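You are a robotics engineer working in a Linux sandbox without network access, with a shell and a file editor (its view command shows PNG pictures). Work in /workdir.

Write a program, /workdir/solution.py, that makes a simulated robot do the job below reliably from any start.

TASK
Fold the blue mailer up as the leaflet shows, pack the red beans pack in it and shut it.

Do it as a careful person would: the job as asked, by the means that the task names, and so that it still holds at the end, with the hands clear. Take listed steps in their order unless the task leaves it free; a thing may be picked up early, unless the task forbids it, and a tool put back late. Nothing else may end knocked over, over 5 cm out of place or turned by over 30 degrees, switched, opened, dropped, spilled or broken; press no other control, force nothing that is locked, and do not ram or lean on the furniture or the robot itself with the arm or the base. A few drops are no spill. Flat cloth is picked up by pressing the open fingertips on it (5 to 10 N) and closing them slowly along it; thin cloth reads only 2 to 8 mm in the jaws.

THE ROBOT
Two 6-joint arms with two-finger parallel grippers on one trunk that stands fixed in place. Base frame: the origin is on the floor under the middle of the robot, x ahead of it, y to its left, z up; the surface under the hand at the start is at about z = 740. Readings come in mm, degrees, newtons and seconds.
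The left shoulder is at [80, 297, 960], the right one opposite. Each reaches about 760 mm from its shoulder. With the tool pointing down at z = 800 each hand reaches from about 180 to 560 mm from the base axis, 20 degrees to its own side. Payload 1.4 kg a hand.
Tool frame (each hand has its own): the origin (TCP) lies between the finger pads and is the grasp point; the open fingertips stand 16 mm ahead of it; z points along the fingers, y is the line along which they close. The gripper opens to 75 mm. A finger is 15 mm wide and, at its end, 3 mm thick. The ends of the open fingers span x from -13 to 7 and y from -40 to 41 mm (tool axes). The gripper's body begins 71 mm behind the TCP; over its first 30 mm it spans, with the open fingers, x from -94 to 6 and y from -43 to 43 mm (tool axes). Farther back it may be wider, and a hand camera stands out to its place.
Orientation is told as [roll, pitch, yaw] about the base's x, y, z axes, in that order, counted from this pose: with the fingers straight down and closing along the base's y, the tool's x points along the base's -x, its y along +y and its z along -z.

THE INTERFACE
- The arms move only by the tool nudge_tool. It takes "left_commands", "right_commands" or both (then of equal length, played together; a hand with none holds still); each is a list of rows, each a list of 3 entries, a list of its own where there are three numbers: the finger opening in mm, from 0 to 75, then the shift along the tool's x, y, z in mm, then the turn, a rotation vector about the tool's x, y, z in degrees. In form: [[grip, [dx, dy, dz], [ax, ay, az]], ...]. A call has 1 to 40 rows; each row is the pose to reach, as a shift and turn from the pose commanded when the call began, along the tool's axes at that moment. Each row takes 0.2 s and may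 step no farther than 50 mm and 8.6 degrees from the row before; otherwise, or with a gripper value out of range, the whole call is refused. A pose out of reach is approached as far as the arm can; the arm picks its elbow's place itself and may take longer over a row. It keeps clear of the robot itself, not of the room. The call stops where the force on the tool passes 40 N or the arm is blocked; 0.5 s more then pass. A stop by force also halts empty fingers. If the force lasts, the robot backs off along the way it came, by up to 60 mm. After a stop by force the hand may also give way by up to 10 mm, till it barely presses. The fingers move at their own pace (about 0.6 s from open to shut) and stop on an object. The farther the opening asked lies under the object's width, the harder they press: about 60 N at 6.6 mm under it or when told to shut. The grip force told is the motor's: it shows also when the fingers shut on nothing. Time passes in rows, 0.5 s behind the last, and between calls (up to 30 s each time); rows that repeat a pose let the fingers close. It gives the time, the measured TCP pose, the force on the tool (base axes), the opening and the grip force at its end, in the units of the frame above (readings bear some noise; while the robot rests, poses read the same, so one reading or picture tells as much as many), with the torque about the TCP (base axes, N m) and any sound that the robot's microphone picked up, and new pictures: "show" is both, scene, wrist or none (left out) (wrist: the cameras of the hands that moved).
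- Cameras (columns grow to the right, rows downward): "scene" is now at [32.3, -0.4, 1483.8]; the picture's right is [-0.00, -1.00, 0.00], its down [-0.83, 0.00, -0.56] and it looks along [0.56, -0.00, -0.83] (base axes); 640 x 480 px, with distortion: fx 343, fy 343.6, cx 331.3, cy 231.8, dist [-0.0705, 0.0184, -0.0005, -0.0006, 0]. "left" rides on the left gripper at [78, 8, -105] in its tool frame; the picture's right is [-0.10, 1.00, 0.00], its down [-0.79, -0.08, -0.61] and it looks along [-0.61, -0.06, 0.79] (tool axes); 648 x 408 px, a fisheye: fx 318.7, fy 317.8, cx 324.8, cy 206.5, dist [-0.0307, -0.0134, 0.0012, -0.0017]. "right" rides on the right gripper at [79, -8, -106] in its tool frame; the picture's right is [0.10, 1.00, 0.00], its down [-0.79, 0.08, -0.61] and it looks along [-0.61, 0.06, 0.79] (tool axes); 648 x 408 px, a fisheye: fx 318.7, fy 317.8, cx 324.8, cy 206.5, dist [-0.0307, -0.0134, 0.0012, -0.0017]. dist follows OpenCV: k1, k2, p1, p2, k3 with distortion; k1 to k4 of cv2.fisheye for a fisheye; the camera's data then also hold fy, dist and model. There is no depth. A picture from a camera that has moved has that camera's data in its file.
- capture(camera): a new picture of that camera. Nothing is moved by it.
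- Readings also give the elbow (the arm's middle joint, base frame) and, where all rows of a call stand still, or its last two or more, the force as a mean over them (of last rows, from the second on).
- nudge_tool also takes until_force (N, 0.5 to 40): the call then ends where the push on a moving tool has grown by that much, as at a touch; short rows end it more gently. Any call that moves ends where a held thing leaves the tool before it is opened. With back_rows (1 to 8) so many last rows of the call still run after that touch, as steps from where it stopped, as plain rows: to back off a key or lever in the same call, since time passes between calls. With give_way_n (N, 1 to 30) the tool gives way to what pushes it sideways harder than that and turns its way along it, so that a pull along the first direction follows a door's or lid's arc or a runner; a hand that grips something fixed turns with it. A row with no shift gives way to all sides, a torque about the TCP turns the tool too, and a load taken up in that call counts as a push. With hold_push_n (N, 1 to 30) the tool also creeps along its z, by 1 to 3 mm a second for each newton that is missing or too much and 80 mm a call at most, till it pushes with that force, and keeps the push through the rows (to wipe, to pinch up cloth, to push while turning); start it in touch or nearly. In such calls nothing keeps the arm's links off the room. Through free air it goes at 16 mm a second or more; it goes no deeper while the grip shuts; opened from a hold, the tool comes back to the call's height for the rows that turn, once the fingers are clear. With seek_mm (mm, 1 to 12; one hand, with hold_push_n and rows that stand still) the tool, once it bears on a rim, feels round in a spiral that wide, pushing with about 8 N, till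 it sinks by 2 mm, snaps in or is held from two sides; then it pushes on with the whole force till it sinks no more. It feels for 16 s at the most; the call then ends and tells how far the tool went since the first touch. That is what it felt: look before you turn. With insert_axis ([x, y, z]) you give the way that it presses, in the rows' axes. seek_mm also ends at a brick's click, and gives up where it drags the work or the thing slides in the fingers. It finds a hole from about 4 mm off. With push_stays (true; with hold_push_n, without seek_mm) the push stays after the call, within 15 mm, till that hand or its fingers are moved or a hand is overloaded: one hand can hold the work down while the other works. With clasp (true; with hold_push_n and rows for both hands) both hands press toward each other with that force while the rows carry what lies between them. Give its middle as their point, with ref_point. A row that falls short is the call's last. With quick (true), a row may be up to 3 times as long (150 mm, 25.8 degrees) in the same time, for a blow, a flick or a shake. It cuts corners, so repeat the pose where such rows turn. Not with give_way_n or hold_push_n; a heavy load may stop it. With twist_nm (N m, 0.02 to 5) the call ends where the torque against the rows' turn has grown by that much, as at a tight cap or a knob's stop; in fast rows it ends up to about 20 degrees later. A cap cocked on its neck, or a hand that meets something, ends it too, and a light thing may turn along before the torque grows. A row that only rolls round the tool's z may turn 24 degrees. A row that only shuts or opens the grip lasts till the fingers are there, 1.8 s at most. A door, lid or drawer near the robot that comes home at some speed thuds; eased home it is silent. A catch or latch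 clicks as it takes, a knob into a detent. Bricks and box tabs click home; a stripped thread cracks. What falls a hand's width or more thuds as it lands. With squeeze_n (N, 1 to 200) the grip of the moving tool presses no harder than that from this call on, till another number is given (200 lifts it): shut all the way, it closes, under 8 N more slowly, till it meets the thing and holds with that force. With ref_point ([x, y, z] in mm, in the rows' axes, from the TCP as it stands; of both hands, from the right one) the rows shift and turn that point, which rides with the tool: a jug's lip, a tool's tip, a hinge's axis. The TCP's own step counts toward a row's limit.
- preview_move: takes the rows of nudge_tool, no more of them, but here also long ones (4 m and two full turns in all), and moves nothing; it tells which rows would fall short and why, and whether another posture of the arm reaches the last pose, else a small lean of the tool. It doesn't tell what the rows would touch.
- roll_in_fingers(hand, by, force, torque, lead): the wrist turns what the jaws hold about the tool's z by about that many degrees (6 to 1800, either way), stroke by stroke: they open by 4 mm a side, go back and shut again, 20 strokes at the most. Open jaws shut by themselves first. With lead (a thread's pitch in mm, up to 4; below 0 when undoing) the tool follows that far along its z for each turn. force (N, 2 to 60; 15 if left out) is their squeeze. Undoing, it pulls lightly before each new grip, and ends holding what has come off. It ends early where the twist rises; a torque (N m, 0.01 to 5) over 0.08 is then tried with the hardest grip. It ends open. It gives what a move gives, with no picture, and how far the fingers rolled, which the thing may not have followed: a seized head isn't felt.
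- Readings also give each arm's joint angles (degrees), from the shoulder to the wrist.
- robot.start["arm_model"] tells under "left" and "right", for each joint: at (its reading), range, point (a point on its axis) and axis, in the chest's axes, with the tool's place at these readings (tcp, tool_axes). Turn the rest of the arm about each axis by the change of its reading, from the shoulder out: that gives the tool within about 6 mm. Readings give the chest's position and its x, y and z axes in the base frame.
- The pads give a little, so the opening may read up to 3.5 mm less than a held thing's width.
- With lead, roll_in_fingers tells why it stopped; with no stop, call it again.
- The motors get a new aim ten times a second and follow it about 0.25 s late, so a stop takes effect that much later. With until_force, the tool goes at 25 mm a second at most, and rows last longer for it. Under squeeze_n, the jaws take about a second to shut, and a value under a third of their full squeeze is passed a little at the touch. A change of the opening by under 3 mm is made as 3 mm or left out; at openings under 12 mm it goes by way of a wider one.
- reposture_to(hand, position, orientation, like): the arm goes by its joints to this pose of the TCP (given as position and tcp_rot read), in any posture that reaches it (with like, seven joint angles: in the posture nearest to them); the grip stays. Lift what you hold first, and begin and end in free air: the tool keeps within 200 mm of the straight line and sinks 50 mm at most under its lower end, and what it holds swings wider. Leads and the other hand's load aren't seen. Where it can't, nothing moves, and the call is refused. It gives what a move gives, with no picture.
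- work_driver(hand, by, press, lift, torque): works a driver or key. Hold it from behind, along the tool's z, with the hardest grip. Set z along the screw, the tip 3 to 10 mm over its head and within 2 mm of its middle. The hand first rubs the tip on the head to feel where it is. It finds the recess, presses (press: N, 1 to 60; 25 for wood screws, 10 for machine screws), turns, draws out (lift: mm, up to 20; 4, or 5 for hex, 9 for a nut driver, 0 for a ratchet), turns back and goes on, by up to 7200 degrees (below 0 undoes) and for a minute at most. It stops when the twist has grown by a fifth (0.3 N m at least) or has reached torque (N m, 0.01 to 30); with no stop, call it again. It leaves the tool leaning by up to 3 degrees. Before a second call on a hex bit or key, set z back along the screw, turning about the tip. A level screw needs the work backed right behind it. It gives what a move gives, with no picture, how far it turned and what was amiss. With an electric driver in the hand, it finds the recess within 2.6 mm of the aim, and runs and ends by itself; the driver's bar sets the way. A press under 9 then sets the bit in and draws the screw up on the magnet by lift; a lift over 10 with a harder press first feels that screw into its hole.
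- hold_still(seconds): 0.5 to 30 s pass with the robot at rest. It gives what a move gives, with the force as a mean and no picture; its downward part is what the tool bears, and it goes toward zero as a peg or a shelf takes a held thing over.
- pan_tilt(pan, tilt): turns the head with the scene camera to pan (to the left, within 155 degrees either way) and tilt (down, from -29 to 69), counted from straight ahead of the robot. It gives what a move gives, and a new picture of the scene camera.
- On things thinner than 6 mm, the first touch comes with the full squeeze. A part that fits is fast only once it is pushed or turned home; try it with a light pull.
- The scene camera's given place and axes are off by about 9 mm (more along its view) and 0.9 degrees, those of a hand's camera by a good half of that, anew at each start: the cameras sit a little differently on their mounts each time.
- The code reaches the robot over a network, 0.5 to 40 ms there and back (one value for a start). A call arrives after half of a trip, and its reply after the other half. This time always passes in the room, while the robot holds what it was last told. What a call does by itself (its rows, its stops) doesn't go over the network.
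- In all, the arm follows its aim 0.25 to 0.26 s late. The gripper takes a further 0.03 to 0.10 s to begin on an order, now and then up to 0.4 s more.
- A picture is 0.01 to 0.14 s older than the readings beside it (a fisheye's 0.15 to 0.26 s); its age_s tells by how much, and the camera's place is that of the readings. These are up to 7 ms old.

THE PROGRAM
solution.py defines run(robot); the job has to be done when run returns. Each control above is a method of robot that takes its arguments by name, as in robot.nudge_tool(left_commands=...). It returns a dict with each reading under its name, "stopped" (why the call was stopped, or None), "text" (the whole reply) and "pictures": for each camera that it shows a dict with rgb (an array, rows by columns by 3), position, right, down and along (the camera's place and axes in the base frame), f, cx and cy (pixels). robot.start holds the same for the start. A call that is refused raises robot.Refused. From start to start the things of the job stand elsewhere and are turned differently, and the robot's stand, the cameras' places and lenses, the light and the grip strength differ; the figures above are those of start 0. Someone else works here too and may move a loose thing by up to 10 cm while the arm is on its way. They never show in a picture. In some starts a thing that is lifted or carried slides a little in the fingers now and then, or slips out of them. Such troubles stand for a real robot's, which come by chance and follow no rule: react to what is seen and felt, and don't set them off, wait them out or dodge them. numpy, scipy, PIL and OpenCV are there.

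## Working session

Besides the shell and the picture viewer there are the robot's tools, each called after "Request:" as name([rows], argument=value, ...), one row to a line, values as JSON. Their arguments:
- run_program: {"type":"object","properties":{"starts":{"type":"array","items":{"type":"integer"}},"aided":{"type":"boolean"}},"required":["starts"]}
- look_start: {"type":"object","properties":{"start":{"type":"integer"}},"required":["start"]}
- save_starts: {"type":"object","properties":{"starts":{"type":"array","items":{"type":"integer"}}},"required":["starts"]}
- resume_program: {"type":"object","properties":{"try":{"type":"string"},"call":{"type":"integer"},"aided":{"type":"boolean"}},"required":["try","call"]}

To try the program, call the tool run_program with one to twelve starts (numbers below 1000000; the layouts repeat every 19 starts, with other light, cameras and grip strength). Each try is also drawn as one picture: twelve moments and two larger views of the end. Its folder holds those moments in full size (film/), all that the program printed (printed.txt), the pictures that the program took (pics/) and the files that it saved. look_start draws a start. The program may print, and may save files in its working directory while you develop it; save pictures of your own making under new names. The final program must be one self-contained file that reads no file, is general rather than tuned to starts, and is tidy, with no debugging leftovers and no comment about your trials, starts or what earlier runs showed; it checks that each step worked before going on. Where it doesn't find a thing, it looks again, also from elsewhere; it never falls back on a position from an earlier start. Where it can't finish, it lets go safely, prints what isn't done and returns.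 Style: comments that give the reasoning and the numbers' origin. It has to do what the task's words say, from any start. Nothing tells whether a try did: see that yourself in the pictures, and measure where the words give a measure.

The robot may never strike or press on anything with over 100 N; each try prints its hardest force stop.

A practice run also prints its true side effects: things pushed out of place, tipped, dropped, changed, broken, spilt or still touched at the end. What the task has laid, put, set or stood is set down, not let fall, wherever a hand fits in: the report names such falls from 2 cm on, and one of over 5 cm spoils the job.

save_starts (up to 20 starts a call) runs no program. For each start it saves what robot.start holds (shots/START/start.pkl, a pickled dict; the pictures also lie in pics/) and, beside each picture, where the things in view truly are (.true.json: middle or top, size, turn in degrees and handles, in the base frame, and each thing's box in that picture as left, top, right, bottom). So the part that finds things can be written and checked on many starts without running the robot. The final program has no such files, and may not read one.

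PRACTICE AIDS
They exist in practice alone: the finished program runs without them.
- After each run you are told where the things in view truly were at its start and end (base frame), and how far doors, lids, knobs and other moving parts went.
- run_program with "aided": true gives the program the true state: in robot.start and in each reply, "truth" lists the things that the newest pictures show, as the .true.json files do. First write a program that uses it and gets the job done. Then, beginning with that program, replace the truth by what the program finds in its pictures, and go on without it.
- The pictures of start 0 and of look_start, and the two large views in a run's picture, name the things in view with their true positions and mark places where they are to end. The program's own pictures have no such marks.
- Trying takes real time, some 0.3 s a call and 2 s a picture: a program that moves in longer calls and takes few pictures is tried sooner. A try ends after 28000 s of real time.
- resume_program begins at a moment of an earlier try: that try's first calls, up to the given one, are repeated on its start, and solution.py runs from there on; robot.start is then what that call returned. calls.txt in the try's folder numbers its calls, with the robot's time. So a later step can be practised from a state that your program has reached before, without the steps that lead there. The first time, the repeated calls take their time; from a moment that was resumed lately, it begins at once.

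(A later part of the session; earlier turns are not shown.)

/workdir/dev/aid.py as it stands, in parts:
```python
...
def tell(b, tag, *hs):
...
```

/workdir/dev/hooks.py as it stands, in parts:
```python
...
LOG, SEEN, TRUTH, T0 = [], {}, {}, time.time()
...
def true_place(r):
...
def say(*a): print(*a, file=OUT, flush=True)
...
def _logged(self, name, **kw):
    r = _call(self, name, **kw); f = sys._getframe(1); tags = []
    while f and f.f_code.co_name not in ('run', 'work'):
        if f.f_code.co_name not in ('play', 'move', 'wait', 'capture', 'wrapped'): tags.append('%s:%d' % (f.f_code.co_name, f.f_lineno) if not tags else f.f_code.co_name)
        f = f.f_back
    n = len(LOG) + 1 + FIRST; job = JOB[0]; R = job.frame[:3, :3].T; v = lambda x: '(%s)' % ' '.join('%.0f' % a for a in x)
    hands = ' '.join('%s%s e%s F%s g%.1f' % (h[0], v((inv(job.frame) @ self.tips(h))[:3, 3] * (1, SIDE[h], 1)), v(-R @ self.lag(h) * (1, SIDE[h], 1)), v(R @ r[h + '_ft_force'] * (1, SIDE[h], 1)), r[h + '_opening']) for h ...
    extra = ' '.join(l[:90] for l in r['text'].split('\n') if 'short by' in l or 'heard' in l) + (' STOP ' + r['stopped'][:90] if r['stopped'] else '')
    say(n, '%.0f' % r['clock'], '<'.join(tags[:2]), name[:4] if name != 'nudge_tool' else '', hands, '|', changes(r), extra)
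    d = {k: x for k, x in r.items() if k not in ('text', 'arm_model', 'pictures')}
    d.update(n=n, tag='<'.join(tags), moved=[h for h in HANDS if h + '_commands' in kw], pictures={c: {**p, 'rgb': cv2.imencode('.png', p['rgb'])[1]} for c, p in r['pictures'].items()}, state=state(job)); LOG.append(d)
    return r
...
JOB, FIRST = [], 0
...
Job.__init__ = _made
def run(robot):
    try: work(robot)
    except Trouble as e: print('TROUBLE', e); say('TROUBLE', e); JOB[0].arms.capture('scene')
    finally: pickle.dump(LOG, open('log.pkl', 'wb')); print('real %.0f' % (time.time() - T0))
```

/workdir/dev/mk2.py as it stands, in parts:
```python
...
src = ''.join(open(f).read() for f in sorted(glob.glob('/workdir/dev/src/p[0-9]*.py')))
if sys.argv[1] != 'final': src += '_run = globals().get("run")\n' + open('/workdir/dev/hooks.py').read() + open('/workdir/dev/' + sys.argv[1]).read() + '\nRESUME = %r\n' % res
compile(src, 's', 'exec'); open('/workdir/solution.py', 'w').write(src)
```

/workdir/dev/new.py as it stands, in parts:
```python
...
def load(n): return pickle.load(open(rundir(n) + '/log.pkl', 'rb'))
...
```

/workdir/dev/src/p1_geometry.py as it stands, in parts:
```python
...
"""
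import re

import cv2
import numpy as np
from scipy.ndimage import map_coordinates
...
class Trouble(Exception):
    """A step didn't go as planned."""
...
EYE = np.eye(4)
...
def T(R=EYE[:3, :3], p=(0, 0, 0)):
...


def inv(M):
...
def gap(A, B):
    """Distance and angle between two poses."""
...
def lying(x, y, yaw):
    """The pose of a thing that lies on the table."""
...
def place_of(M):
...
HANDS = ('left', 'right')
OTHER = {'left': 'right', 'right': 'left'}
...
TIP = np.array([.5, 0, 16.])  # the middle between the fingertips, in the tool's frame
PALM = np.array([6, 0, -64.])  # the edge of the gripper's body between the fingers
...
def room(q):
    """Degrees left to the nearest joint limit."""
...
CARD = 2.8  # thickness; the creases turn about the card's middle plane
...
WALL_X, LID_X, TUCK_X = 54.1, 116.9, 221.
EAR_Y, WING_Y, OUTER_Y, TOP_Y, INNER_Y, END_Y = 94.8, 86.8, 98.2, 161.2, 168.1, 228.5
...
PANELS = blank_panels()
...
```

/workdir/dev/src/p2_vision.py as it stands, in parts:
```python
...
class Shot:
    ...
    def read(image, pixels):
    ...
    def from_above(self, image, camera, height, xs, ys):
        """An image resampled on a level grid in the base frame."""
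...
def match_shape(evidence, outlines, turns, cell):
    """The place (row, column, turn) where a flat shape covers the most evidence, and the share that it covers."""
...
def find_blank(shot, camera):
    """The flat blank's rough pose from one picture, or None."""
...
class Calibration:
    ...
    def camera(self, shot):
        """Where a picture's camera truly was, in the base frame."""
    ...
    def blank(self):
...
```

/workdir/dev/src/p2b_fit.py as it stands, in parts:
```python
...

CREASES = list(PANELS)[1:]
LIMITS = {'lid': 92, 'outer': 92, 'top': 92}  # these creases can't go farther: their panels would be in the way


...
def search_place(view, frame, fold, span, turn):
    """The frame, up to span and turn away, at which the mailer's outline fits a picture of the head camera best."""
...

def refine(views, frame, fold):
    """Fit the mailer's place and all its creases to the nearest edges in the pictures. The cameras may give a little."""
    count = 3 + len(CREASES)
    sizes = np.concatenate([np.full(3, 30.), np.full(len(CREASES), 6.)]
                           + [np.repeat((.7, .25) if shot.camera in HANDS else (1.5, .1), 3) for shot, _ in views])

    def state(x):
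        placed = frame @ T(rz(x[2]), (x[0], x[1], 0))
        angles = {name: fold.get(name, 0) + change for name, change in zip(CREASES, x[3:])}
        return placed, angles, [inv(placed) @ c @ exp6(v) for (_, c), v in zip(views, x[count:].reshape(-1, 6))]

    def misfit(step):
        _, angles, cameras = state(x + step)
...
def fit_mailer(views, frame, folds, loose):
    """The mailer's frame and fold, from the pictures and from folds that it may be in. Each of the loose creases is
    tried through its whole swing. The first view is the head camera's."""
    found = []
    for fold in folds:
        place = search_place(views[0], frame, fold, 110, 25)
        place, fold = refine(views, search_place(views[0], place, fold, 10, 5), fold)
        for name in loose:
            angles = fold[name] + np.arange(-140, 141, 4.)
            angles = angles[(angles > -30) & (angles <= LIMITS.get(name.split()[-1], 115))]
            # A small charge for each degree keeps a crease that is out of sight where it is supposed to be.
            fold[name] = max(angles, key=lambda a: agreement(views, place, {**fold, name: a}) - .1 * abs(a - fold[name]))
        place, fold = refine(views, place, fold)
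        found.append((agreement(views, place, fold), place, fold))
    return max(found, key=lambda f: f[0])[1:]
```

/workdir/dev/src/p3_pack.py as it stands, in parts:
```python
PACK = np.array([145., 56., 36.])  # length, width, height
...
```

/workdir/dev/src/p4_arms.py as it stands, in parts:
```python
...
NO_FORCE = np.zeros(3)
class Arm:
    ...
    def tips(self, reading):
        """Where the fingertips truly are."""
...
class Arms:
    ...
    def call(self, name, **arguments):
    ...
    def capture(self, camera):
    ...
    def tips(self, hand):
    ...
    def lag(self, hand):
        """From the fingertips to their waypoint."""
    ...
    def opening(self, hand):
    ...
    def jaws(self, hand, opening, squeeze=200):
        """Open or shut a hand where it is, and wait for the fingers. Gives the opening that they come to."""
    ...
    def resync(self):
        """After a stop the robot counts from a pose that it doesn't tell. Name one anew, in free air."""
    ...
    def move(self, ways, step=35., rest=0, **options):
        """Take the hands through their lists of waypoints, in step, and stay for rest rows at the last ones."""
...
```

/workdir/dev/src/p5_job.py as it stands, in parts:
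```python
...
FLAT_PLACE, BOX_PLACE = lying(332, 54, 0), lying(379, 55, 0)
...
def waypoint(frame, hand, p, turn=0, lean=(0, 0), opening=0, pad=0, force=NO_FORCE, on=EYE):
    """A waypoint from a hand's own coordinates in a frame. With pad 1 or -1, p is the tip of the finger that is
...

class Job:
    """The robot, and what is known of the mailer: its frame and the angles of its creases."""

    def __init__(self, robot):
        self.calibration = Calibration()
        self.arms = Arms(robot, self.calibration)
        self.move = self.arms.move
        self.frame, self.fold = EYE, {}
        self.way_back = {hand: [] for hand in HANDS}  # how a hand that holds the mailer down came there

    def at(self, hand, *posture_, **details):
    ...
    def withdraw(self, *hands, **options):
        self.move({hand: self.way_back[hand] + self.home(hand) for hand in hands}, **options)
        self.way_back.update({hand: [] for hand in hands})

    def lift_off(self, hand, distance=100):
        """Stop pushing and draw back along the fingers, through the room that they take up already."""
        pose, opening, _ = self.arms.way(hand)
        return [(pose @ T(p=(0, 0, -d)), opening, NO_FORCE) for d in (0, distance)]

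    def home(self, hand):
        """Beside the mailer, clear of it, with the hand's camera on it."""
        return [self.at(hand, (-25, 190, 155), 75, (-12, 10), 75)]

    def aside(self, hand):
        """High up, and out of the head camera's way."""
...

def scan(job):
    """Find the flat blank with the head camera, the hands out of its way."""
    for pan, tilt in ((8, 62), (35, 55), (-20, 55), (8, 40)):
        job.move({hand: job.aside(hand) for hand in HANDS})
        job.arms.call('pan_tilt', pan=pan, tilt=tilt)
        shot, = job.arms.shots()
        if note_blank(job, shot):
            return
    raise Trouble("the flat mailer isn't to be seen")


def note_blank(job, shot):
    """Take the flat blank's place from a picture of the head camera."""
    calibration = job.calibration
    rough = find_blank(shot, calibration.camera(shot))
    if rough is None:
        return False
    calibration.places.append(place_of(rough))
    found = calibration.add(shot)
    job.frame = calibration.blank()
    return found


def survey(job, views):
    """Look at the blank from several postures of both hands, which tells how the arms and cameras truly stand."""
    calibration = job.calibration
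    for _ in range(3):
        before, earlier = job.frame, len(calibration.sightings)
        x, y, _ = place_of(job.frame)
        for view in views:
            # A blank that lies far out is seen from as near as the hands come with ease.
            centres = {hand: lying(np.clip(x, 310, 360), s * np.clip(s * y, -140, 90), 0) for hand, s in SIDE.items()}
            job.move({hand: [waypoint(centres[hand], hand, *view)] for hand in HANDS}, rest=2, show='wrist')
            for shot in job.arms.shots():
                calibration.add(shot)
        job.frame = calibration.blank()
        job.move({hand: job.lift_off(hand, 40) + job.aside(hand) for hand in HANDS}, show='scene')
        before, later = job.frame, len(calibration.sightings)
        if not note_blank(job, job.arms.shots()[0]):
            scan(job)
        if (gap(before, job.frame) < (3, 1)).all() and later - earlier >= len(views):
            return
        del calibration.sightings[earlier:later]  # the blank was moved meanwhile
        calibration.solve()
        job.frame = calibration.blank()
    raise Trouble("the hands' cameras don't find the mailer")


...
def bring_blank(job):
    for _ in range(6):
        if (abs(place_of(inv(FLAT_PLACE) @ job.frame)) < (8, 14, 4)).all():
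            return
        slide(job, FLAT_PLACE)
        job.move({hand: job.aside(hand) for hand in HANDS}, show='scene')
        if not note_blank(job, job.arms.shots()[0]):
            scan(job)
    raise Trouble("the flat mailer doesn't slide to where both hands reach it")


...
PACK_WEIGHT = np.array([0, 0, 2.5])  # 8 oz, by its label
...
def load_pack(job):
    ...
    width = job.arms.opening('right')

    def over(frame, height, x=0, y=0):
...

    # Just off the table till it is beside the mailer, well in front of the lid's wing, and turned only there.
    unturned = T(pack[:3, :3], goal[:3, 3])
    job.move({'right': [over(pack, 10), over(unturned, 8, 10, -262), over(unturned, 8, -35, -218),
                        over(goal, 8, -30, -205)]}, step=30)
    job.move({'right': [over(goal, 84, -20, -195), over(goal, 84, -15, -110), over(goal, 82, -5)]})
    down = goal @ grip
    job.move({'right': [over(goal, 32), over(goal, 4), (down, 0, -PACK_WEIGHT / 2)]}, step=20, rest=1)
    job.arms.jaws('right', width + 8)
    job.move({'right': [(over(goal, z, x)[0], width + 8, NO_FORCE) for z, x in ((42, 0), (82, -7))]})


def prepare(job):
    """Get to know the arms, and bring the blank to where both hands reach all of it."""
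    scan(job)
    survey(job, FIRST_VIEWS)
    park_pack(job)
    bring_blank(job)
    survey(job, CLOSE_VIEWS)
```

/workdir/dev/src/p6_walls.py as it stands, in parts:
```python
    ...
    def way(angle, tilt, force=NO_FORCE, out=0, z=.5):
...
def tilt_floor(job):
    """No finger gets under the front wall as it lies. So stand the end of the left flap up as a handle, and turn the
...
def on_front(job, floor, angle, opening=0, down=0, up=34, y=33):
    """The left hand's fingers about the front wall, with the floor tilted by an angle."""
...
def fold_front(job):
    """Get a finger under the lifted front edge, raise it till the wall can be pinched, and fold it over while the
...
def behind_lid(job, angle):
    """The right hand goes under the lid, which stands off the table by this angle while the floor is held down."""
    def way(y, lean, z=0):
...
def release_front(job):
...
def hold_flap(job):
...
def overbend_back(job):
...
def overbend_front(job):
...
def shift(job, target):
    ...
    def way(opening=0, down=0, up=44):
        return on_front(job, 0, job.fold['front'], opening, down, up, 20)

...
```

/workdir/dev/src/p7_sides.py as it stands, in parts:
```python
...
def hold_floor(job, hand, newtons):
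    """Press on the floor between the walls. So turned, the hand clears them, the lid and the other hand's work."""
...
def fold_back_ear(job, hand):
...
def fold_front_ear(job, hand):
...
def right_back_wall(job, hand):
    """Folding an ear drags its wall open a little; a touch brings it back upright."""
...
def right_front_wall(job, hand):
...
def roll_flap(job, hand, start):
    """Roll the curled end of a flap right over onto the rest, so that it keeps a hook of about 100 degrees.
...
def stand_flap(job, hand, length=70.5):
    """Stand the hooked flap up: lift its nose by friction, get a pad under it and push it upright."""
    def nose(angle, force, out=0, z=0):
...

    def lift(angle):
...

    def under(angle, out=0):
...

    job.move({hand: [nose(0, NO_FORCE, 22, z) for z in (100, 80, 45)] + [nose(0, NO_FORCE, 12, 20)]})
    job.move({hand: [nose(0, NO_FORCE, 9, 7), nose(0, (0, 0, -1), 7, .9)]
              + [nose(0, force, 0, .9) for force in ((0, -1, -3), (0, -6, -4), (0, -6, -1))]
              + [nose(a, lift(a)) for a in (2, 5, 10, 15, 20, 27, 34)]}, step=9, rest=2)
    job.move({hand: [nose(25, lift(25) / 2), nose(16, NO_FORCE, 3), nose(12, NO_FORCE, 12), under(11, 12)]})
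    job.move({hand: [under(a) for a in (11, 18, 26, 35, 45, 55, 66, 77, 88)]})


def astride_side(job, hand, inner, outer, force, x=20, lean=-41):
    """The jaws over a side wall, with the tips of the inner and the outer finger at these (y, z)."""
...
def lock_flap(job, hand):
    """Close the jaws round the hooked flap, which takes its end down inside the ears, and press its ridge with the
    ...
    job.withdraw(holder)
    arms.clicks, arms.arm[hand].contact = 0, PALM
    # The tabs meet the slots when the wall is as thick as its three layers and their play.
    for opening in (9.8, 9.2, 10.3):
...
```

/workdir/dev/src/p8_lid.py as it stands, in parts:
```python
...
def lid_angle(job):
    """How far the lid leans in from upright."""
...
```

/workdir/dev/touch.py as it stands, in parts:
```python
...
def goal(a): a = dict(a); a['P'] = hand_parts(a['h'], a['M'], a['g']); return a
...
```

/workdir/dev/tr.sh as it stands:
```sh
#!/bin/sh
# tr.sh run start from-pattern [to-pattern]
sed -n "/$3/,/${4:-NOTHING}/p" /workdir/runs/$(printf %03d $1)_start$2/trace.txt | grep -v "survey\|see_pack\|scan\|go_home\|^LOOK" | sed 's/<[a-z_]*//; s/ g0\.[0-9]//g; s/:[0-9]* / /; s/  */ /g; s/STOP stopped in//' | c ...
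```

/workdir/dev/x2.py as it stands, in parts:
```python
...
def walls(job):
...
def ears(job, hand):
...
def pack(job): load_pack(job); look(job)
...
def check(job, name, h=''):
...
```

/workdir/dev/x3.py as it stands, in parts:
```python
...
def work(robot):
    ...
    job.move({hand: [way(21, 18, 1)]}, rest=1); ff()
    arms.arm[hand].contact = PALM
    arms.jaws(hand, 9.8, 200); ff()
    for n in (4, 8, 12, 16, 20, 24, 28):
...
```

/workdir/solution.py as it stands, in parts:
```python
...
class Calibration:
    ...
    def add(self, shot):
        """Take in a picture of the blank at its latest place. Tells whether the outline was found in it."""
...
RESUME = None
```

```bash
cd /workdir/dev && ls /workdir/runs | tail -8; cat fitlib.py; cat t5.py; python3 - <<'E'
import pickle,sys
import numpy as np
np.set_printoptions(suppress=True,precision=1,linewidth=220)
L=pickle.load(open('/workdir/runs/079_start9/log.pkl','rb'))
for d in L:
    if d['pictures'] and 'look' in d['tag']:
        th={t['name'].replace('blue mailer ',''):t for t in d.get('truth',[])}
        m=th.get('blue mailer')
        print(d['n'],'%.0f'%d['clock'],d['tag'].split('<')[-1],np.array(m['centre']),round(m['yaw']+90),m['tilt'],' '.join('%s=%d'%(''.join(w[0] for w in k.split()) if ' ' in k else k,round(v['now'])) for k,v in th.items() if 'now' in v and abs(v['now'])>1.5))
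E
```

```text
075_start2
076_start2
077_start2
078_start2
079_start14
079_start3
079_start7
079_start9
exec(open('/workdir/dev/new.py').read())
SET = pickle.load(open('/workdir/dev/set.pkl', 'rb'))
def case(i):
    o = SET[i]; d = o['d']; s = d['state']; c = Calibration(); c.joints.update(s['joints']); c.shoulders.update(s['shoulders']); c.mounts.update(s['mounts'])
    shots = [Shot(k, {**p, 'rgb': cv2.imdecode(p['rgb'], 1)}, d) for k, p in d['pictures'].items()]
    return shots, c, s['job']['D'] @ lying(*o['place']), o['fold'], s['job']['frame']
def crop(shot, im):
    return cv2.resize(im[110:314, 190:514], None, fx=2, fy=2, interpolation=cv2.INTER_CUBIC) if shot.camera == 'scene' else im
exec(open('/workdir/dev/fitlib.py').read())
from multiprocessing import Pool
ab = lambda k: ''.join(w[0] for w in k.split()) if ' ' in k else k
def one(i):
    shots, c, F, fold, prev = case(i); views = [(s, c.camera(s)) for s in sorted(shots, key=lambda s: s.camera != 'scene')]
    rng = np.random.default_rng(i); before = SET[i - 1]['fold'] if SET[i - 1]['run'] == SET[i]['run'] else {}
    before = {k: before.get(k, 0) for k in CREASES}; fold = {k: fold.get(k, 0) for k in CREASES}
    loose = [k for k in CREASES if abs(before[k] - fold[k]) > 9]
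    if SET[i]['tag'].endswith('side'): loose = [k for k in loose if 'outer' in k]; before.update({k: fold[k] for k in CREASES if 'top' in k or 'inner' in k})
    if MODE == 'wrong': guess = [before]
    else: guess = [{k: fold[k] + rng.uniform(-10, 10) if k in loose else before[k] for k in CREASES}]
    start = F @ T(rz(rng.uniform(-15, 15)), (*rng.uniform(-70, 70, 2), 0))
    t = time.time(); P, f = fit_mailer(views, start, guess, loose); t = time.time() - t
    return '%d %s %s %s doubt %.2f %.1fs ' % (i, SET[i]['run'][:3] + '_' + SET[i]['run'][9:], SET[i]['tag'].split('<')[-1], place_of(inv(F) @ P), doubt(views, P, f), t) + ' '.join('%s %.0f>%.0f' % (ab(k), fold.get(k, 0), f[k]) for k in CREASES if abs(f[k] - fold.get(k, 0)) > 3.5)
MODE = sys.argv[2]
if __name__ == '__main__':
    with Pool(2) as p:
        for r in p.imap(one, eval(sys.argv[1])): print(r)
41 112 curls [331.  56. 741.] 0 0 riw=12
46 130 curls [331.  56. 741.] 0 0 riw=12 liw=12
66 179 walls [328.  56. 742.] 1 0 liw=43 bw=24 lwt=2 fw=65
81 235 walls [330.  55. 742.] 2 0 liw=43 rfe=-5 lfe=-5 riw=11 lwt=2 lbe=-13 rbe=-13
90 249 moved [373.  55. 741.] 0 0 liw=43 rfe=-5 lfe=-5 riw=11 lwt=2 rbe=-13 lbe=-13
99 284 ears [373.  54. 741.] -1 0 liw=43 rfe=-5 riw=11 lfe=91 lwt=2 lbe=85 rbe=-13
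108 318 ears [374.  55. 741.] 0 0 liw=43 lfe=91 riw=11 rfe=90 lwt=2 lbe=85 rbe=88
118 354 roll [375.  55. 741.] -1 0 liw=87 riw=11 rfe=90 lfe=91 lwt=11 rbe=88 lbe=85
141 402 side [369.  60. 741.] -1 0 lwt=79 riw=11 low=90 liw=100 rfe=90 lbe=90 rbe=88
149 426 roll [369.  60. 741.] -1 0 riw=87 lwt=79 rfe=90 low=90 rwt=11 liw=100 rbe=88 lbe=90
175 481 side [366.  58. 741.] -1 0 rwt=79 lwt=79 row=90 riw=100 low=90 liw=100 rbe=90 fw=89 bw=89
189 514 lean [369.  51. 741.] -2 0 rwt=79 lwt=79 row=90 riw=100 low=90 liw=100 lid=-12 fw=89 bw=89
200 540 pack [369.  51. 741.] -2 0 rwt=79 lwt=79 row=90 low=90 rfe=90 riw=100 liw=100 lid=-12 fw=89 bw=89
210 570 wing [368.  52. 741.] -2 0 llw=93 rwt=79 lwt=79 row=90 riw=100 low=90 liw=100 lid=-5 fw=89 bw=91
220 599 wing [365.  52. 741.] -3 0 rlw=96 llw=93 rwt=79 lwt=79 row=90 rfe=90 low=90 riw=100 liw=100 lid=-4 fw=89 bw=91
230 631 tuck [365.  52. 741.] -3 0 rlw=96 llw=93 rwt=79 lwt=79 rfe=90 row=90 low=90 riw=100 liw=100 tf=52 fw=90 bw=90Traceback (most recent call last):
  File "<stdin>", line 9, in <module>
TypeError: 'NoneType' object is not subscriptable
```

```bash
cd /workdir/dev && cat pics.py; cat new.py | head -20; python3 pics.py 79 9 200:s 200:l 200:r 198:r 2>&1 | tail -3; W=200 ./tr.sh 79 9 "== lean" "== wing right"
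```

```text
# pics.py run start n:cam[:crop] ...
exec(open('/workdir/dev/new.py').read())
L={d['n']:d for d in pickle.load(open('/workdir/runs/%03d_start%s/log.pkl'%(int(sys.argv[1]),sys.argv[2]),'rb'))}
ims=[];lab=[]
for a in sys.argv[3:]:
    n,c=a.split(':')[:2]; c={'l':'left','r':'right','s':'scene'}[c]; im=cv2.imdecode(L[int(n)]['pictures'][c]['rgb'],1)
    if c=='scene': im=cv2.resize(im[110:314,190:514],None,fx=2,fy=2,interpolation=cv2.INTER_CUBIC)
    ims.append(im); lab.append(a)
sheet(ims,min(len(ims),2 if len(ims)==4 else 3),labels=lab)
import sys, json, pickle, glob, time, os
from PIL import Image
for f in sorted(glob.glob('/workdir/dev/src/p[0-9]*.py')): exec(compile(open(f).read(), f, 'exec'))
np.set_printoptions(suppress=True, precision=1, linewidth=200)
def sheet(ims, cols, out='/workdir/dev/v.png', labels=None):
    h = max(i.shape[0] for i in ims); w = max(i.shape[1] for i in ims); n = (len(ims) + cols - 1) // cols
    W = np.zeros((h * n, w * cols, 3), np.uint8)
    for i, im in enumerate(ims):
        im = np.ascontiguousarray(im).astype(np.uint8).copy()
        if labels is not None: cv2.putText(im, str(labels[i]), (3, 14), 0, .5, (255, 0, 255), 1, cv2.LINE_AA)
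        W[h * (i // cols):h * (i // cols) + im.shape[0], w * (i % cols):w * (i % cols) + im.shape[1]] = im
    Image.fromarray(W).save(out)
def rundir(n): return glob.glob('/workdir/runs/%03d_*' % n)[0]
def load(n): return pickle.load(open(rundir(n) + '/log.pkl', 'rb'))
def things(r): return {t['name'].replace('blue mailer ', ''): t for t in r.get('truth', [])}
    n,c=a.split(':')[:2]; c={'l':'left','r':'right','s':'scene'}[c]; im=cv2.imdecode(L[int(n)]['pictures'][c]['rgb'],1)
                                                                                     ~~~~~~~~~~~~~~~~~~~~~^^^
KeyError: 'right'
== lean
178 487 press_down l(-26 114 25) e(-26 22 -42) F(0 1 0) | M(367 54 741)-3 t0 front=89 
179 488 hold_ridge hold | 
180 489 hold_ridge l(-18 120 65) e(-8 -0 -5) F(1 -1 -4) | 
181 493 press_down l(-4 90 65) e(-4 1 -2) F(-1 2 15) | M(367 53 741)-3 t0 lid=0 
182 494 hold_ridge hold | 
183 497 open_lid r(52 45 149) e(-4 1 -1) F(-4 0 0) g39.5 | 
184 499 jaws r(56 42 151) e(0 -2 1) F(-2 0 1) g2.2 | M(368 53 742)-3 t0 lw=-2 
185 502 open_lid r(107 44 137) e(4 -0 2) F(-5 0 3) g2.2 | M(369 53 741)-2 t0 back=86 lid=-28 
186 504 open_lid r(78 42 149) e(2 -2 2) F(5 -2 1) g2.2 | back=89 lid=-12 
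187 505 jaws r(79 42 149) e(2 -2 1) F(0 -0 -1) g40.3 | 
188 507 open_lid r(86 164 185) e(1 1 1) F(-5 -2 -1) g40.3 | 
== pack
192 520 take_pack r(144 264 87) e(-3 -2 1) F(-6 1 0) g75.0 | 
193 522 take_pack r(144 265 15) e(-3 -1 -1) F(-2 0 0) g75.0 | 
194 525 jaws r(142 266 13) e(-4 1 -3) F(-1 -0 1) g55.4 | P(505 -220 758)1 t0 
195 529 load_pack r(-24 200 27) e(-1 -0 0) F(-3 2 -2) g55.4 | P(338 -143 772)88 t1 
196 531 load_pack r(-10 1 102) e(-2 1 1) F(-5 6 -3) g55.4 | P(359 55 845)88 t1 
197 533 load_pack r(-4 4 17) e(-1 4 -2) F(-1 -1 5) g55.4 | P(364 52 761)88 t0 
198 535 jaws r(-5 3 17) e(-2 3 -1) F(-1 -0 -0) g63.6 | 
199 536 load_pack r(-10 2 98) e(-0 2 -3) F(-0 -0 -2) g63.6 | 
== wing left
201 544 fold_wing l(70 215 150) e(-0 -0 -0) F(-4 -1 0) r(73 44 149) e(-1 0 1) F(1 0 3) g39.5 | 
202 547 jaws r(72 44 147) e(-1 0 -1) F(-0 1 1) g2.2 | M(369 52 742)-2 t0 P(363 52 761)88 t0 
203 548 fold_wing r(50 46 147) e(-1 2 -3) F(3 -2 8) g2.2 | M(369 52 741)-2 t0 back=91 lid=1 
204 554 fold_wing l(35 54 117) e(2 1 -1) F(-1 2 0) | M(368 51 741)-1 t0 P(362 52 761)89 t0 lw=159 
205 560 fold_wing hold | M(368 51 741)-2 t0 
206 562 fold_wing l(12 101 112) e(-4 0 -4) F(-2 0 1) | lw=93 
207 563 fold_wing r(54 45 149) e(-1 1 -1) F(-7 3 -1) g2.2 | M(368 52 742)-2 t0 P(362 52 761)88 t0 lid=-2 
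208 565 jaws r(54 45 149) e(-1 1 -1) F(-1 -0 0) g40.0 | M(368 52 741)-2 t0 lid=-5 
209 568 fold_wing l(20 210 199) e(-0 -0 -1) F(-4 -1 -2) r(20 201 220) e(-0 1 0) F(5 -2 1) g40.0 | 
== wing right
```

```bash
cd /workdir/dev && python3 pics.py 79 9 200:s 200:l 200:r 192:r 2>&1 | tail -3
```

```text
(no output)
```

View /workdir/dev/v.png

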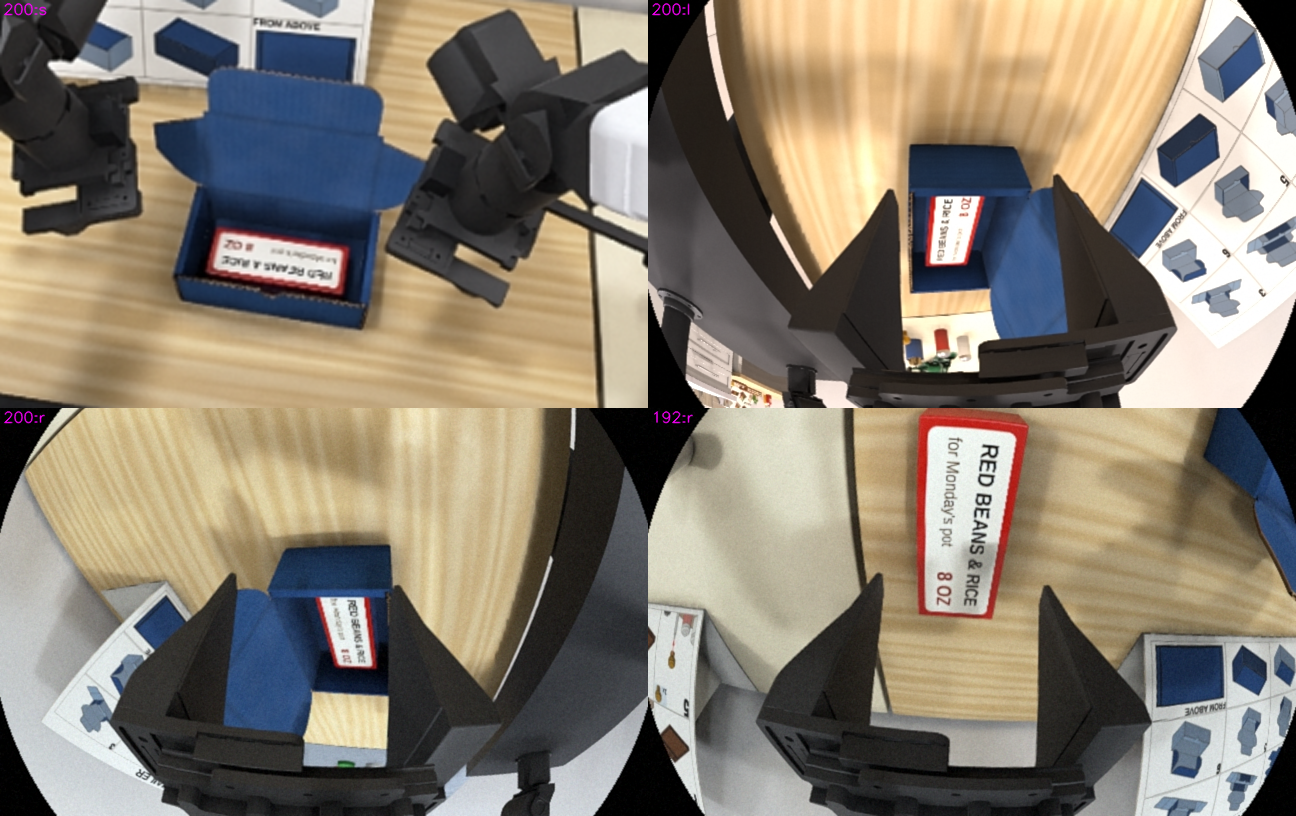

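```bash
cd /workdir/dev && cp -r src src_bak_079 && python3 - <<'E'
import re
def sub(path, a, b):
    s = open(path).read(); assert s.count(a) == 1, (path, a, s.count(a)); open(path, 'w').write(s.replace(a, b))
P='src/p2b_fit.py'
sub(P, '''def refine(views, frame, fold):
    """Fit the mailer's place and all its creases to the nearest edges in the pictures. The cameras may give a little."""
    count = 3 + len(CREASES)
    sizes = np.concatenate([np.full(3, 30.), np.full(len(CREASES), 6.)]
''', '''def telling_creases(fold):
    """The creases that pictures can tell. A side's narrow top isn't told from its inner wall, and once the side is
    locked it hides that wall and the ears."""
    hidden = [f'{hand} {part}' for hand in HANDS if fold[hand + ' top'] > 45 for part in ('inner', 'front ear', 'back ear')]
    return [name for name in CREASES if name not in hidden and not name.endswith('top')]


def refine(views, frame, fold, free):
    """Fit the mailer's place and the free creases to the nearest edges in the pictures. The cameras may give a little."""
    count = 3 + len(free)
    sizes = np.concatenate([np.full(3, 30.), np.full(len(free), 6.)]
''')
sub(P, '''        angles = {name: fold.get(name, 0) + change for name, change in zip(CREASES, x[3:])}
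''', '''        angles = {**fold, **{name: fold[name] + change for name, change in zip(free, x[3:])}}
''')
sub(P, '''CREASES = list(PANELS)[1:]
LIMITS = {'lid': 92, 'outer': 92, 'top': 92}  # these creases can't go farther: their panels would be in the way
''', '''CREASES = list(PANELS)
LIMITS = {'floor': 40, 'lid': 92, 'outer': 92}  # these creases don't stay farther bent
''')
sub(P, '''        place = search_place(views[0], frame, fold, 110, 25)
        place, fold = refine(views, search_place(views[0], place, fold, 10, 5), fold)
        for name in loose:
''', '''        free = [name for name in telling_creases(fold) if name != 'floor' or name in loose]
        place = search_place(views[0], frame, fold, 110, 25)
        place, fold = refine(views, search_place(views[0], place, fold, 10, 5), fold, free)
        for name in (name for name in loose if name in free):
''')
sub(P, '''        place, fold = refine(views, place, fold)
''', '''        place, fold = refine(views, place, fold, free)
''')
P='src/p5_job.py'
sub(P, '''class Job:
''', '''# Beside the mailer and clear of it, with the hand's camera on it; then two other points of view, farther out.
HOMES = [((-25, 190, 155), 75, (-12, 10), 75), ((-45, 225, 195), 55, (-18, 18), 75), ((5, 240, 185), 95, (-10, 22), 75)]


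class Job:
''')
sub(P, '''        self.frame, self.fold = EYE, {}
''', '''        self.frame, self.fold = EYE, dict.fromkeys(CREASES, 0.)
''')
sub(P, '''        self.move({hand: self.way_back[hand] + self.home(hand) for hand in hands}, **options)
        self.way_back.update({hand: [] for hand in hands})
''', '''        """Take hands off the mailer and to their places beside it."""
        ways = {hand: self.way_back[hand] or self.lift_off(hand, 100 * self.arms.way(hand)[2].any()) for hand in hands}
        self.way_back.update({hand: [] for hand in hands})
        self.move({hand: ways[hand] + self.home(hand) for hand in hands}, **options)
''')
sub(P, '''        return [(pose @ T(p=(0, 0, -d)), opening, NO_FORCE) for d in (0, distance)]

    def home(self, hand):
        """Beside the mailer, clear of it, with the hand's camera on it."""
        return [self.at(hand, (-25, 190, 155), 75, (-12, 10), 75)]
''', '''        ways = [(pose @ T(p=(0, 0, -share * distance)), opening, NO_FORCE) for share in (1, .7, .4, 0)]
        return [ways[-1], next((way for way in ways if self.arms.arm[hand].room(way) > 3), ways[-1])]

    def home(self, hand, view=0):
        x, y, _ = place_of(self.frame)
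        return [waypoint(lying(np.clip(x, 320, 400), y, 0), hand, *HOMES[view])]
''')
sub(P, '''    for pan, tilt in ((8, 62), (35, 55), (-20, 55), (8, 40)):
        job.move({hand: job.aside(hand) for hand in HANDS})
        job.arms.call('pan_tilt', pan=pan, tilt=tilt)
        shot, = job.arms.shots()
        if note_blank(job, shot):
            return
    raise Trouble("the flat mailer isn't to be seen")


def note_blank(job, shot):
    """Take the flat blank's place from a picture of the head camera."""
    calibration = job.calibration
    rough = find_blank(shot, calibration.camera(shot))
    if rough is None:
        return False
    calibration.places.append(place_of(rough))
    found = calibration.add(shot)
    job.frame = calibration.blank()
    return found
''', '''    calibration = job.calibration
    job.move({hand: job.aside(hand) for hand in HANDS})
    for pan, tilt in ((8, 62), (35, 55), (-20, 55), (8, 40)):
        job.arms.call('pan_tilt', pan=pan, tilt=tilt)
        shot, = job.arms.shots()
        rough = find_blank(shot, calibration.camera(shot))
        if rough is not None:
            calibration.places.append(place_of(rough))
            if calibration.add(shot):
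                job.frame = calibration.blank()
                return
            calibration.places.pop()
    raise Trouble("the flat mailer isn't to be seen")
''')
sub(P, '''        before, earlier = job.frame, len(calibration.sightings)
''', '''        earlier = len(calibration.sightings)
''')
sub(P, '''        job.frame = calibration.blank()
        job.move({hand: job.lift_off(hand, 40) + job.aside(hand) for hand in HANDS}, show='scene')
        before, later = job.frame, len(calibration.sightings)
        if not note_blank(job, job.arms.shots()[0]):
            scan(job)
''', '''        before, later = calibration.blank(), len(calibration.sightings)
        job.move({hand: job.lift_off(hand, 40) for hand in HANDS})
        scan(job)
''')
sub(P, '''        job.move({hand: job.aside(hand) for hand in HANDS}, show='scene')
        if not note_blank(job, job.arms.shots()[0]):
            scan(job)
    raise Trouble("the flat mailer doesn't''', '''        scan(job)
    raise Trouble("the flat mailer doesn't''')
s = open(P).read(); a = s.index("    # Just off the table till it is beside the mailer"); b = s.index("def prepare(job):")
open(P, 'w').write(s[:a] + '''    # Just off the table till it is beside the mailer, well in front of the lid's wing, and turned only there.
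    unturned = T(pack[:3, :3], goal[:3, 3])
    path = [(pack @ grip, 0, NO_FORCE), over(pack, 10), over(unturned, 8, 10, -262), over(unturned, 8, -35, -218),
            over(goal, 8, -30, -205), over(goal, 84, -20, -195), over(goal, 84, -15, -110), over(goal, 82, -5),
            over(goal, 32), over(goal, 4), (goal @ grip, 0, -PACK_WEIGHT / 2)]
    try:
        for leg, step in ((path[1:5], 30), (path[5:8], 35), (path[8:], 20)):
            job.move({'right': leg}, step=step, rest=1)
            if abs(job.arms.opening('right') - width) > 4:
                raise Trouble('the pack slipped out of the fingers')
        if job.arms.lag('right')[2] < -8:
            raise Trouble('the pack rests on a wall')
    except Trouble:  # take it back to the table, by the way that it came
        here = np.argmin([gap(way[0], job.arms.tips('right'))[0] for way in path])
        job.move({'right': path[here::-1]}, step=25, rest=1)
        job.arms.jaws('right', 75)
        raise
    job.arms.jaws('right', width + 8)
    job.move({'right': [(over(goal, z, x)[0], width + 8, NO_FORCE) for z, x in ((42, 0), (82, -7))]})


def pack_inside(job):
    """Whether the head camera shows the pack's red and white top between the mailer's walls."""
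    shot, cell = job.arms.capture('scene'), 2.
    xs, ys = np.arange(-WALL_X, WALL_X, cell), np.arange(-WING_Y, WING_Y, cell)
    warm = (shot.blueness < .07) & (shot.red > 60)
    seen = shot.from_above(warm, inv(job.frame) @ job.calibration.camera(shot), CARD + PACK[2], xs, ys)
    top = np.array([(-1, -1), (-1, 1), (1, 1), (1, -1)]) * PACK[:2] / 2
    return match_shape(seen, [top], range(75, 106, 5), cell)[1] > .55


''' + s[b:])
P='src/p6_walls.py'
sub(P, "on_front(job, 0, job.fold['front'], opening, down, up, 20)", "on_front(job, job.fold['floor'], job.fold['front'], opening, down, up, 20)")
P='src/p7_sides.py'
sub(P, '''    job.move({hand: [nose(0, NO_FORCE, 22, z) for z in (100, 80, 45)] + [nose(0, NO_FORCE, 12, 20)]})
    job.move({hand: [nose(0, NO_FORCE, 9, 7), nose(0, (0, 0, -1), 7, .9)]
              + [nose(0, force, 0, .9) for force in ((0, -1, -3), (0, -6, -4), (0, -6, -1))]
              + [nose(a, lift(a)) for a in (2, 5, 10, 15, 20, 27, 34)]}, step=9, rest=2)
    job.move({hand: [nose(25, lift(25) / 2), nose(16, NO_FORCE, 3), nose(12, NO_FORCE, 12), under(11, 12)]})
    job.move({hand: [under(a) for a in (11, 18, 26, 35, 45, 55, 66, 77, 88)]})
''', '''    job.move({hand: [nose(0, NO_FORCE, 22, z) for z in (100, 80, 45)] + [nose(0, NO_FORCE, 12, 20)]})
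    if job.fold[hand + ' outer'] < 10:
        job.move({hand: [nose(0, NO_FORCE, 9, 7), nose(0, (0, 0, -1), 7, .9)]
                  + [nose(0, force, 0, .9) for force in ((0, -1, -3), (0, -6, -4), (0, -6, -1))]
                  + [nose(a, lift(a)) for a in (2, 5, 10, 15, 20, 27, 34)]}, step=9, rest=2)
        job.move({hand: [nose(25, lift(25) / 2), nose(16, NO_FORCE, 3), nose(12, NO_FORCE, 12)]})
    job.move({hand: [under(11, 12)] + [under(a) for a in (11, 18, 26, 35, 45, 55, 66, 77, 88)]})
''')
sub(P, '''    arms.clicks, arms.arm[hand].contact = 0, PALM
''', '''    arms.arm[hand].contact = PALM
''')
open('src/p9_steps.py', 'w').write('''# ----------------------------------------------------------------------------------------- the steps and their checks

def look(job, expected=None, hands=HANDS):
    """Take hands off the mailer and find its place and creases anew. expected gives the angles that a step should have
    left. Where the pictures fit no such state, look from elsewhere and take no crease for granted."""
    folds = [{**job.fold, 'floor': 0, **expected}, job.fold] if expected else [job.fold]
    loose, view = list(expected or ()), 0
    job.withdraw(*hands, rest=2, show='both')
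    for _ in range(5):
        shots = sorted(job.arms.shots(), key=lambda shot: shot.camera in HANDS)
        views = [(shot, job.calibration.camera(shot)) for shot in shots]
        frame, fold = fit_mailer(views, job.frame, folds, loose)
        if doubt(views, frame, fold) < .3:
            moved, job.frame, job.fold = gap(job.frame, frame), frame, fold
            if (moved < (40, 15)).all():  # else the hands weren't where they see it best
                return job.arms.resync() if hands == HANDS else None
        else:
            loose, view = CREASES, (view + 1) % len(HOMES)
        job.move({hand: job.home(hand, view) for hand in hands}, rest=2, show='both')
    raise Trouble("the mailer isn't seen in any state that it may be in")


def let_go(job):
    """After a mishap: free any card that the jaws hold, and draw the hands back."""
    for hand in HANDS:
        job.arms.arm[hand].contact = TIP
        if 1 < job.arms.opening(hand) < 20:
            job.arms.jaws(hand, job.arms.opening(hand) + 20)
    ways = {hand: job.way_back[hand] or job.lift_off(hand) for hand in HANDS}
    job.way_back = {hand: [] for hand in HANDS}
    job.move(ways)


def attempt(job, action, expected=None):
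    try:
        action()
    except Trouble as trouble:
        print('Mishap:', trouble)
        let_go(job)
    look(job, expected)


# Where the mailer has to stand for the hands to reach: a place, and how far off it may be in x, y and yaw.
FLAT_ZONE, BOX_ZONE, LID_ZONE = (FLAT_PLACE, (11, 20, 7)), (BOX_PLACE, (8, 15, 5)), (BOX_PLACE, (24, 25, 10))


def centre(job, place, slack):
    for _ in range(5):
        if (abs(place_of(inv(place) @ job.frame)) < slack).all():
            return
        attempt(job, partial(shift if job.fold['front'] > 45 else slide, job, place))
    raise Trouble("the mailer can't be drawn to where the hands reach it")


def achieve(job, aim, zone, action, expected, short, check=lambda: True):
    """Repeat a step till the pictures show its creases at most short of their expected angles, and the check holds."""
    for tries_left in (3, 2, 1, 0, -1):
        if all(job.fold[name] > angle - short for name, angle in expected.items()) and check():
            return
        if tries_left < 0:
            raise Trouble(f'it failed to {aim}')
        centre(job, *zone)
        attempt(job, action, expected)


def raise_walls(job):
    if job.fold['front'] < 45:
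        tilt_floor(job)
        fold_front(job)
        behind_lid(job, 22)  # the lid outweighs the floor, so it needs a prop before the front wall is let go
        release_front(job)
        look(job, {'front': 65, 'back': 22, 'left inner': 40}, ['left'])
        hold_flap(job)
    else:
        hold_flap(job)
        look(job, {'floor': 0, 'back': job.fold['back'] + job.fold['floor']}, ['right'])
        if job.fold['back'] < 78:
            behind_lid(job, job.fold['back'])
    if job.fold['back'] < 78:
        overbend_back(job)
    if job.fold['front'] < 78:
        overbend_front(job)


def right_walls(job, hand, least):
    if job.fold['back'] < least:
        right_back_wall(job, hand)
    if job.fold['front'] < least:
        right_front_wall(job, hand)


def fold_ears(job, hand):
    hold_floor(job, OTHER[hand], 18)
    right_walls(job, hand, 76)
    if job.fold[hand + ' back ear'] < 75:
        fold_back_ear(job, hand)
    if job.fold[hand + ' front ear'] < 75:
        fold_front_ear(job, hand)


def hook_flap(job, hand):
    hold_floor(job, OTHER[hand], 18)
    roll_flap(job, hand, max(job.fold[hand + ' inner'] - 6, 12))
    right_walls(job, hand, 86)


def square_walls(job, hand):
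    hold_floor(job, OTHER[hand], 18)
    right_walls(job, hand, 86)


def close_side(job, hand):
    hold_floor(job, OTHER[hand], 25)
    if job.fold[hand + ' top'] < 45:
        job.arms.clicks = 0
        stand_flap(job, hand)
    else:  # it is in, but its tabs aren't
        job.move({hand: [astride_side(job, hand, (54, 150), (100, 125), NO_FORCE, -16, -19)]})
    lock_flap(job, hand)


# The steps, in the leaflet's order. The expected angles are those that the creases spring back to.

def fold_up(job):
    prepare(job)
    look(job)
    for hand in ('right', 'left'):
        achieve(job, f'curl the {hand} flap', FLAT_ZONE, partial(curl, job, hand), {hand + ' inner': 11}, 5)
    achieve(job, 'raise the front and back walls', FLAT_ZONE, partial(raise_walls, job),
            {'floor': 0, 'front': 86, 'back': 88}, 9)
    for hand in HANDS:
        achieve(job, f'fold the {hand} ears in', BOX_ZONE, partial(fold_ears, job, hand),
                {hand + ' back ear': 89, hand + ' front ear': 89}, 16)
    for hand in HANDS:
        achieve(job, f'bend the {hand} flap to a hook', BOX_ZONE, partial(hook_flap, job, hand),
                {hand + ' top': 11, hand + ' inner': 87}, 12)
        achieve(job, 'set the walls upright', BOX_ZONE, partial(square_walls, job, hand), {'front': 87, 'back': 87}, 5)
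        achieve(job, f'lock the {hand} side', BOX_ZONE, partial(close_side, job, hand),
                {f'{hand} {part}': angle for part, angle in
                 (('outer', 90), ('top', 79), ('inner', 100), ('front ear', 90), ('back ear', 90))}, 6,
                lambda: job.arms.clicks >= 2)


def pack_beans(job):
    achieve(job, 'bend the lid back', LID_ZONE, partial(open_lid, job), {'lid': -12}, 30, lambda: lid_angle(job) < -4)
    achieve(job, 'put the pack in', LID_ZONE, partial(load_pack, job), {}, 0, partial(pack_inside, job))


def shut(job):
    for hand in HANDS:
        achieve(job, f'fold the {hand} wing', LID_ZONE, partial(fold_wing, job, hand), {'lid': -4, hand + ' wing': 92}, 14)
    achieve(job, 'fold the tuck flap', LID_ZONE, partial(fold_tuck, job), {'lid': 0, 'tuck': 52}, 14)
    achieve(job, 'shut the lid', LID_ZONE, partial(shut_lid, job), {'lid': 91, 'tuck': 88}, 30, lambda: job.fold['lid'] > 82)


def run(robot):
    job = Job(robot)
    parts = [(fold_up, 'folding the mailer up'), (pack_beans, 'packing the beans'), (shut, 'shutting the mailer')]
    try:
        while parts:
            parts[0][0](job)
            parts.pop(0)
        print('The mailer is folded, packed and shut.')
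    except Trouble as trouble:
        print(f'Stopped because {trouble}. Not done:', ', '.join(name for _, name in parts))
        with suppress(Trouble):
            let_go(job)
''')
sub('src/p1_geometry.py', 'import re\n', 'import re\nfrom contextlib import suppress\nfrom functools import partial\n')
# hooks
s = open('hooks.py').read(); a = s.index('def run(robot):')
open('hooks.py', 'w').write(s[:a].replace("('run', 'work')", "('run', 'work', 'fold_up', 'pack_beans', 'shut', 'achieve', 'attempt')") + '''def run(robot):
    try: (globals().get('work') or _run)(robot)
    except Trouble as e: print('TROUBLE', e); say('TROUBLE', e); JOB[0].arms.capture('scene')
    finally: pickle.dump(LOG, open('log.pkl', 'wb')); print('real %.0f' % (time.time() - T0))
ab = lambda k: ''.join(w[0] for w in k.split()) if ' ' in k else k
_doubt, _achieve, _prepare, _let_go, COUNT = doubt, achieve, prepare, let_go, [0]
def doubt(views, frame, fold):
    d = _doubt(views, frame, fold); job = JOB[0]; t = true_place(job.arms.reading); old = job.fold
    off = place_of(inv(getattr(job, 'D', EYE) @ lying(*t)) @ frame) if t is not None else ''
    say('LOOK', place_of(frame), 'off', off, 'doubt %.2f' % d, ' '.join('%s=%.0f' % (ab(k), v) + ('(true %.0f)' % TRUTH.get(k, 0) if TRUTH and abs(v - TRUTH.get(k, 0)) > 4 else '') for k, v in fold.items() if abs(v - old[k]) > 4 or TRUTH and abs(v - TRUTH.get(k, 0)) > 4))
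    return d
def achieve(job, aim, *a):
    COUNT[0] += 1
    if COUNT[0] < getattr(job, 'stage', 0): return
    job.stage = COUNT[0]; say('==', aim); _achieve(job, aim, *a)
    if aim == globals().get('LAST'): raise Trouble('end of test')
def prepare(job):
    if RESUME: TRUTH.update(job.fold); job.fold = {**dict.fromkeys(CREASES, 0.), **job.fold}; return
    _prepare(job); t = true_place(job.arms.reading); say('frame', place_of(job.frame), 'true', t, 'sightings', len(job.calibration.sightings))
    if t is not None: job.D = job.frame @ inv(lying(*t))
def let_go(job): say('MISHAP', sys.exc_info()[1]); _let_go(job)
''')
open('x0.py', 'w').write('')
E
python3 mk2.py x0.py && cat chk.py | head -40; ls *.py
```

```text
exec(open('/workdir/dev/dry3.py').read())
W = [dict(front=80, back=78, lid=-3), dict(front=89, back=89, lid=5)]; W2 = [dict(front=85, back=84, lid=-3), dict(front=89, back=89, lid=5)]
LE = one('left', front_ear=88, back_ear=88); RE = one('right', front_ear=88, back_ear=88); LL = one('left', outer=90, top=80, inner=99); RL = one('right', outer=90, top=80, inner=99)
HOME = '; job.withdraw(*HANDS)'
B = (379, 55, 0); FL = one('left', inner=40); w = lambda W, *d: [{**f, **{k: v for x in d for k, v in x.items()}} for f in W]
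FING = 'tip fing base'
C = {
 'earsL': (B, 'hold_floor(job,"right", 18); fold_back_ear(job,"left"); fold_front_ear(job,"left")', w(W, FL), [(FING, 'left front ear,left back ear,floor')]),
 'earsR': (B, 'hold_floor(job,"left", 18); fold_back_ear(job,"right"); fold_front_ear(job,"right")', w(W, FL, LE), [(FING, 'right front ear,right back ear,floor')]),
 'rollL': (B, 'hold_floor(job,"right", 18); roll_flap(job,"left",36); right_back_wall(job,"left"); right_front_wall(job,"left")', w(W, LE, RE), [('tip', 'left,floor')]),
 'standL': (B, 'hold_floor(job,"right", 25); stand_flap(job,"left")', w(W2, LE, RE, one('left', inner=87, top=11)), [('tip', 'floor')]),
 'lockL': (B, 'hold_floor(job,"right", 25); stand_flap(job,"left"); rec.clear(); lock_flap(job,"left")', w(W2, LE, RE, LL), [(FING + ' plate', 'left inner,left top,left outer,floor')]),
 'rollR': (B, 'hold_floor(job,"left", 18); roll_flap(job,"right",12)', w(W2, LE, RE, LL), [('tip', 'right,floor')]),
 'standR': (B, 'hold_floor(job,"left", 25); stand_flap(job,"right")', w(W2, LE, RE, LL, one('right', inner=87, top=11)), [('tip', 'floor')]),
 'lockR': (B, 'hold_floor(job,"left", 25); stand_flap(job,"right"); rec.clear(); lock_flap(job,"right")', w(W2, LE, RE, LL, RL), [(FING + ' plate', 'right inner,right top,right outer,floor')]),
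 'open': (B, 'open_lid(job)', w(W2, LE, RE, LL, RL), [('tip', 'floor')]),
 'shut': (B, 'job.fold.update(tuck=52); shut_lid(job)', [], []),
 'wingR': (B, 'fold_wing(job,"right")', w(W2, LE, RE, LL, RL), [(FING, 'right wing,lid,tuck')]),
 'wingL': (B, 'fold_wing(job,"left")', w(W2, LE, RE, LL, RL, one('right', wing=92)), [(FING, 'left wing,lid,tuck')]),
 'tuck': (B, 'fold_tuck(job)', w(W2, LE, RE, LL, RL, both(wing=92)), [(FING, 'tuck')]),
}
ns['rec'] = rec
for k in sys.argv[1:] or C:
    print('--', k); pl, code, folds, ig = C[k]; report(dry(pl, code + HOME, dict(back=88, lid=-12 if k == 'wingL' else -4, tuck=0)), folds, ig + [('tip fing base plate', 'wing,lid,tuck')], 4)
aid.py
base0.py
bot.py
bot2.py
bot3.py
box.py
cal2.py
capfit.py
caps.py
chk.py
chkp.py
clr.py
dry.py
dry2.py
dry3.py
e1.py
e10.py
e11.py
e12.py
e13.py
e14.py
e15.py
e16.py
e17.py
e18.py
e19.py
e2.py
e20.py
e21.py
e22.py
e23.py
e24.py
e25.py
e26.py
e27.py
e28.py
e3.py
e4.py
e5.py
e6.py
e7.py
e8.py
e9.py
eopt.py
felt.py
fitlib.py
geo.py
handpic.py
hooks.py
hopt.py
kin.py
lay.py
lg.py
mk.py
mk2.py
mkset.py
new.py
ops.py
ops2.py
ops3.py
ops4.py
ops4_ok.py
opt.py
over.py
pics.py
plan.py
poses.py
recal.py
t.py
t1.py
t2.py
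t3.py
t4.py
t5.py
t6.py
touch.py
util.py
vis.py
x0.py
x1.py
x2.py
x3.py
x4.py
```

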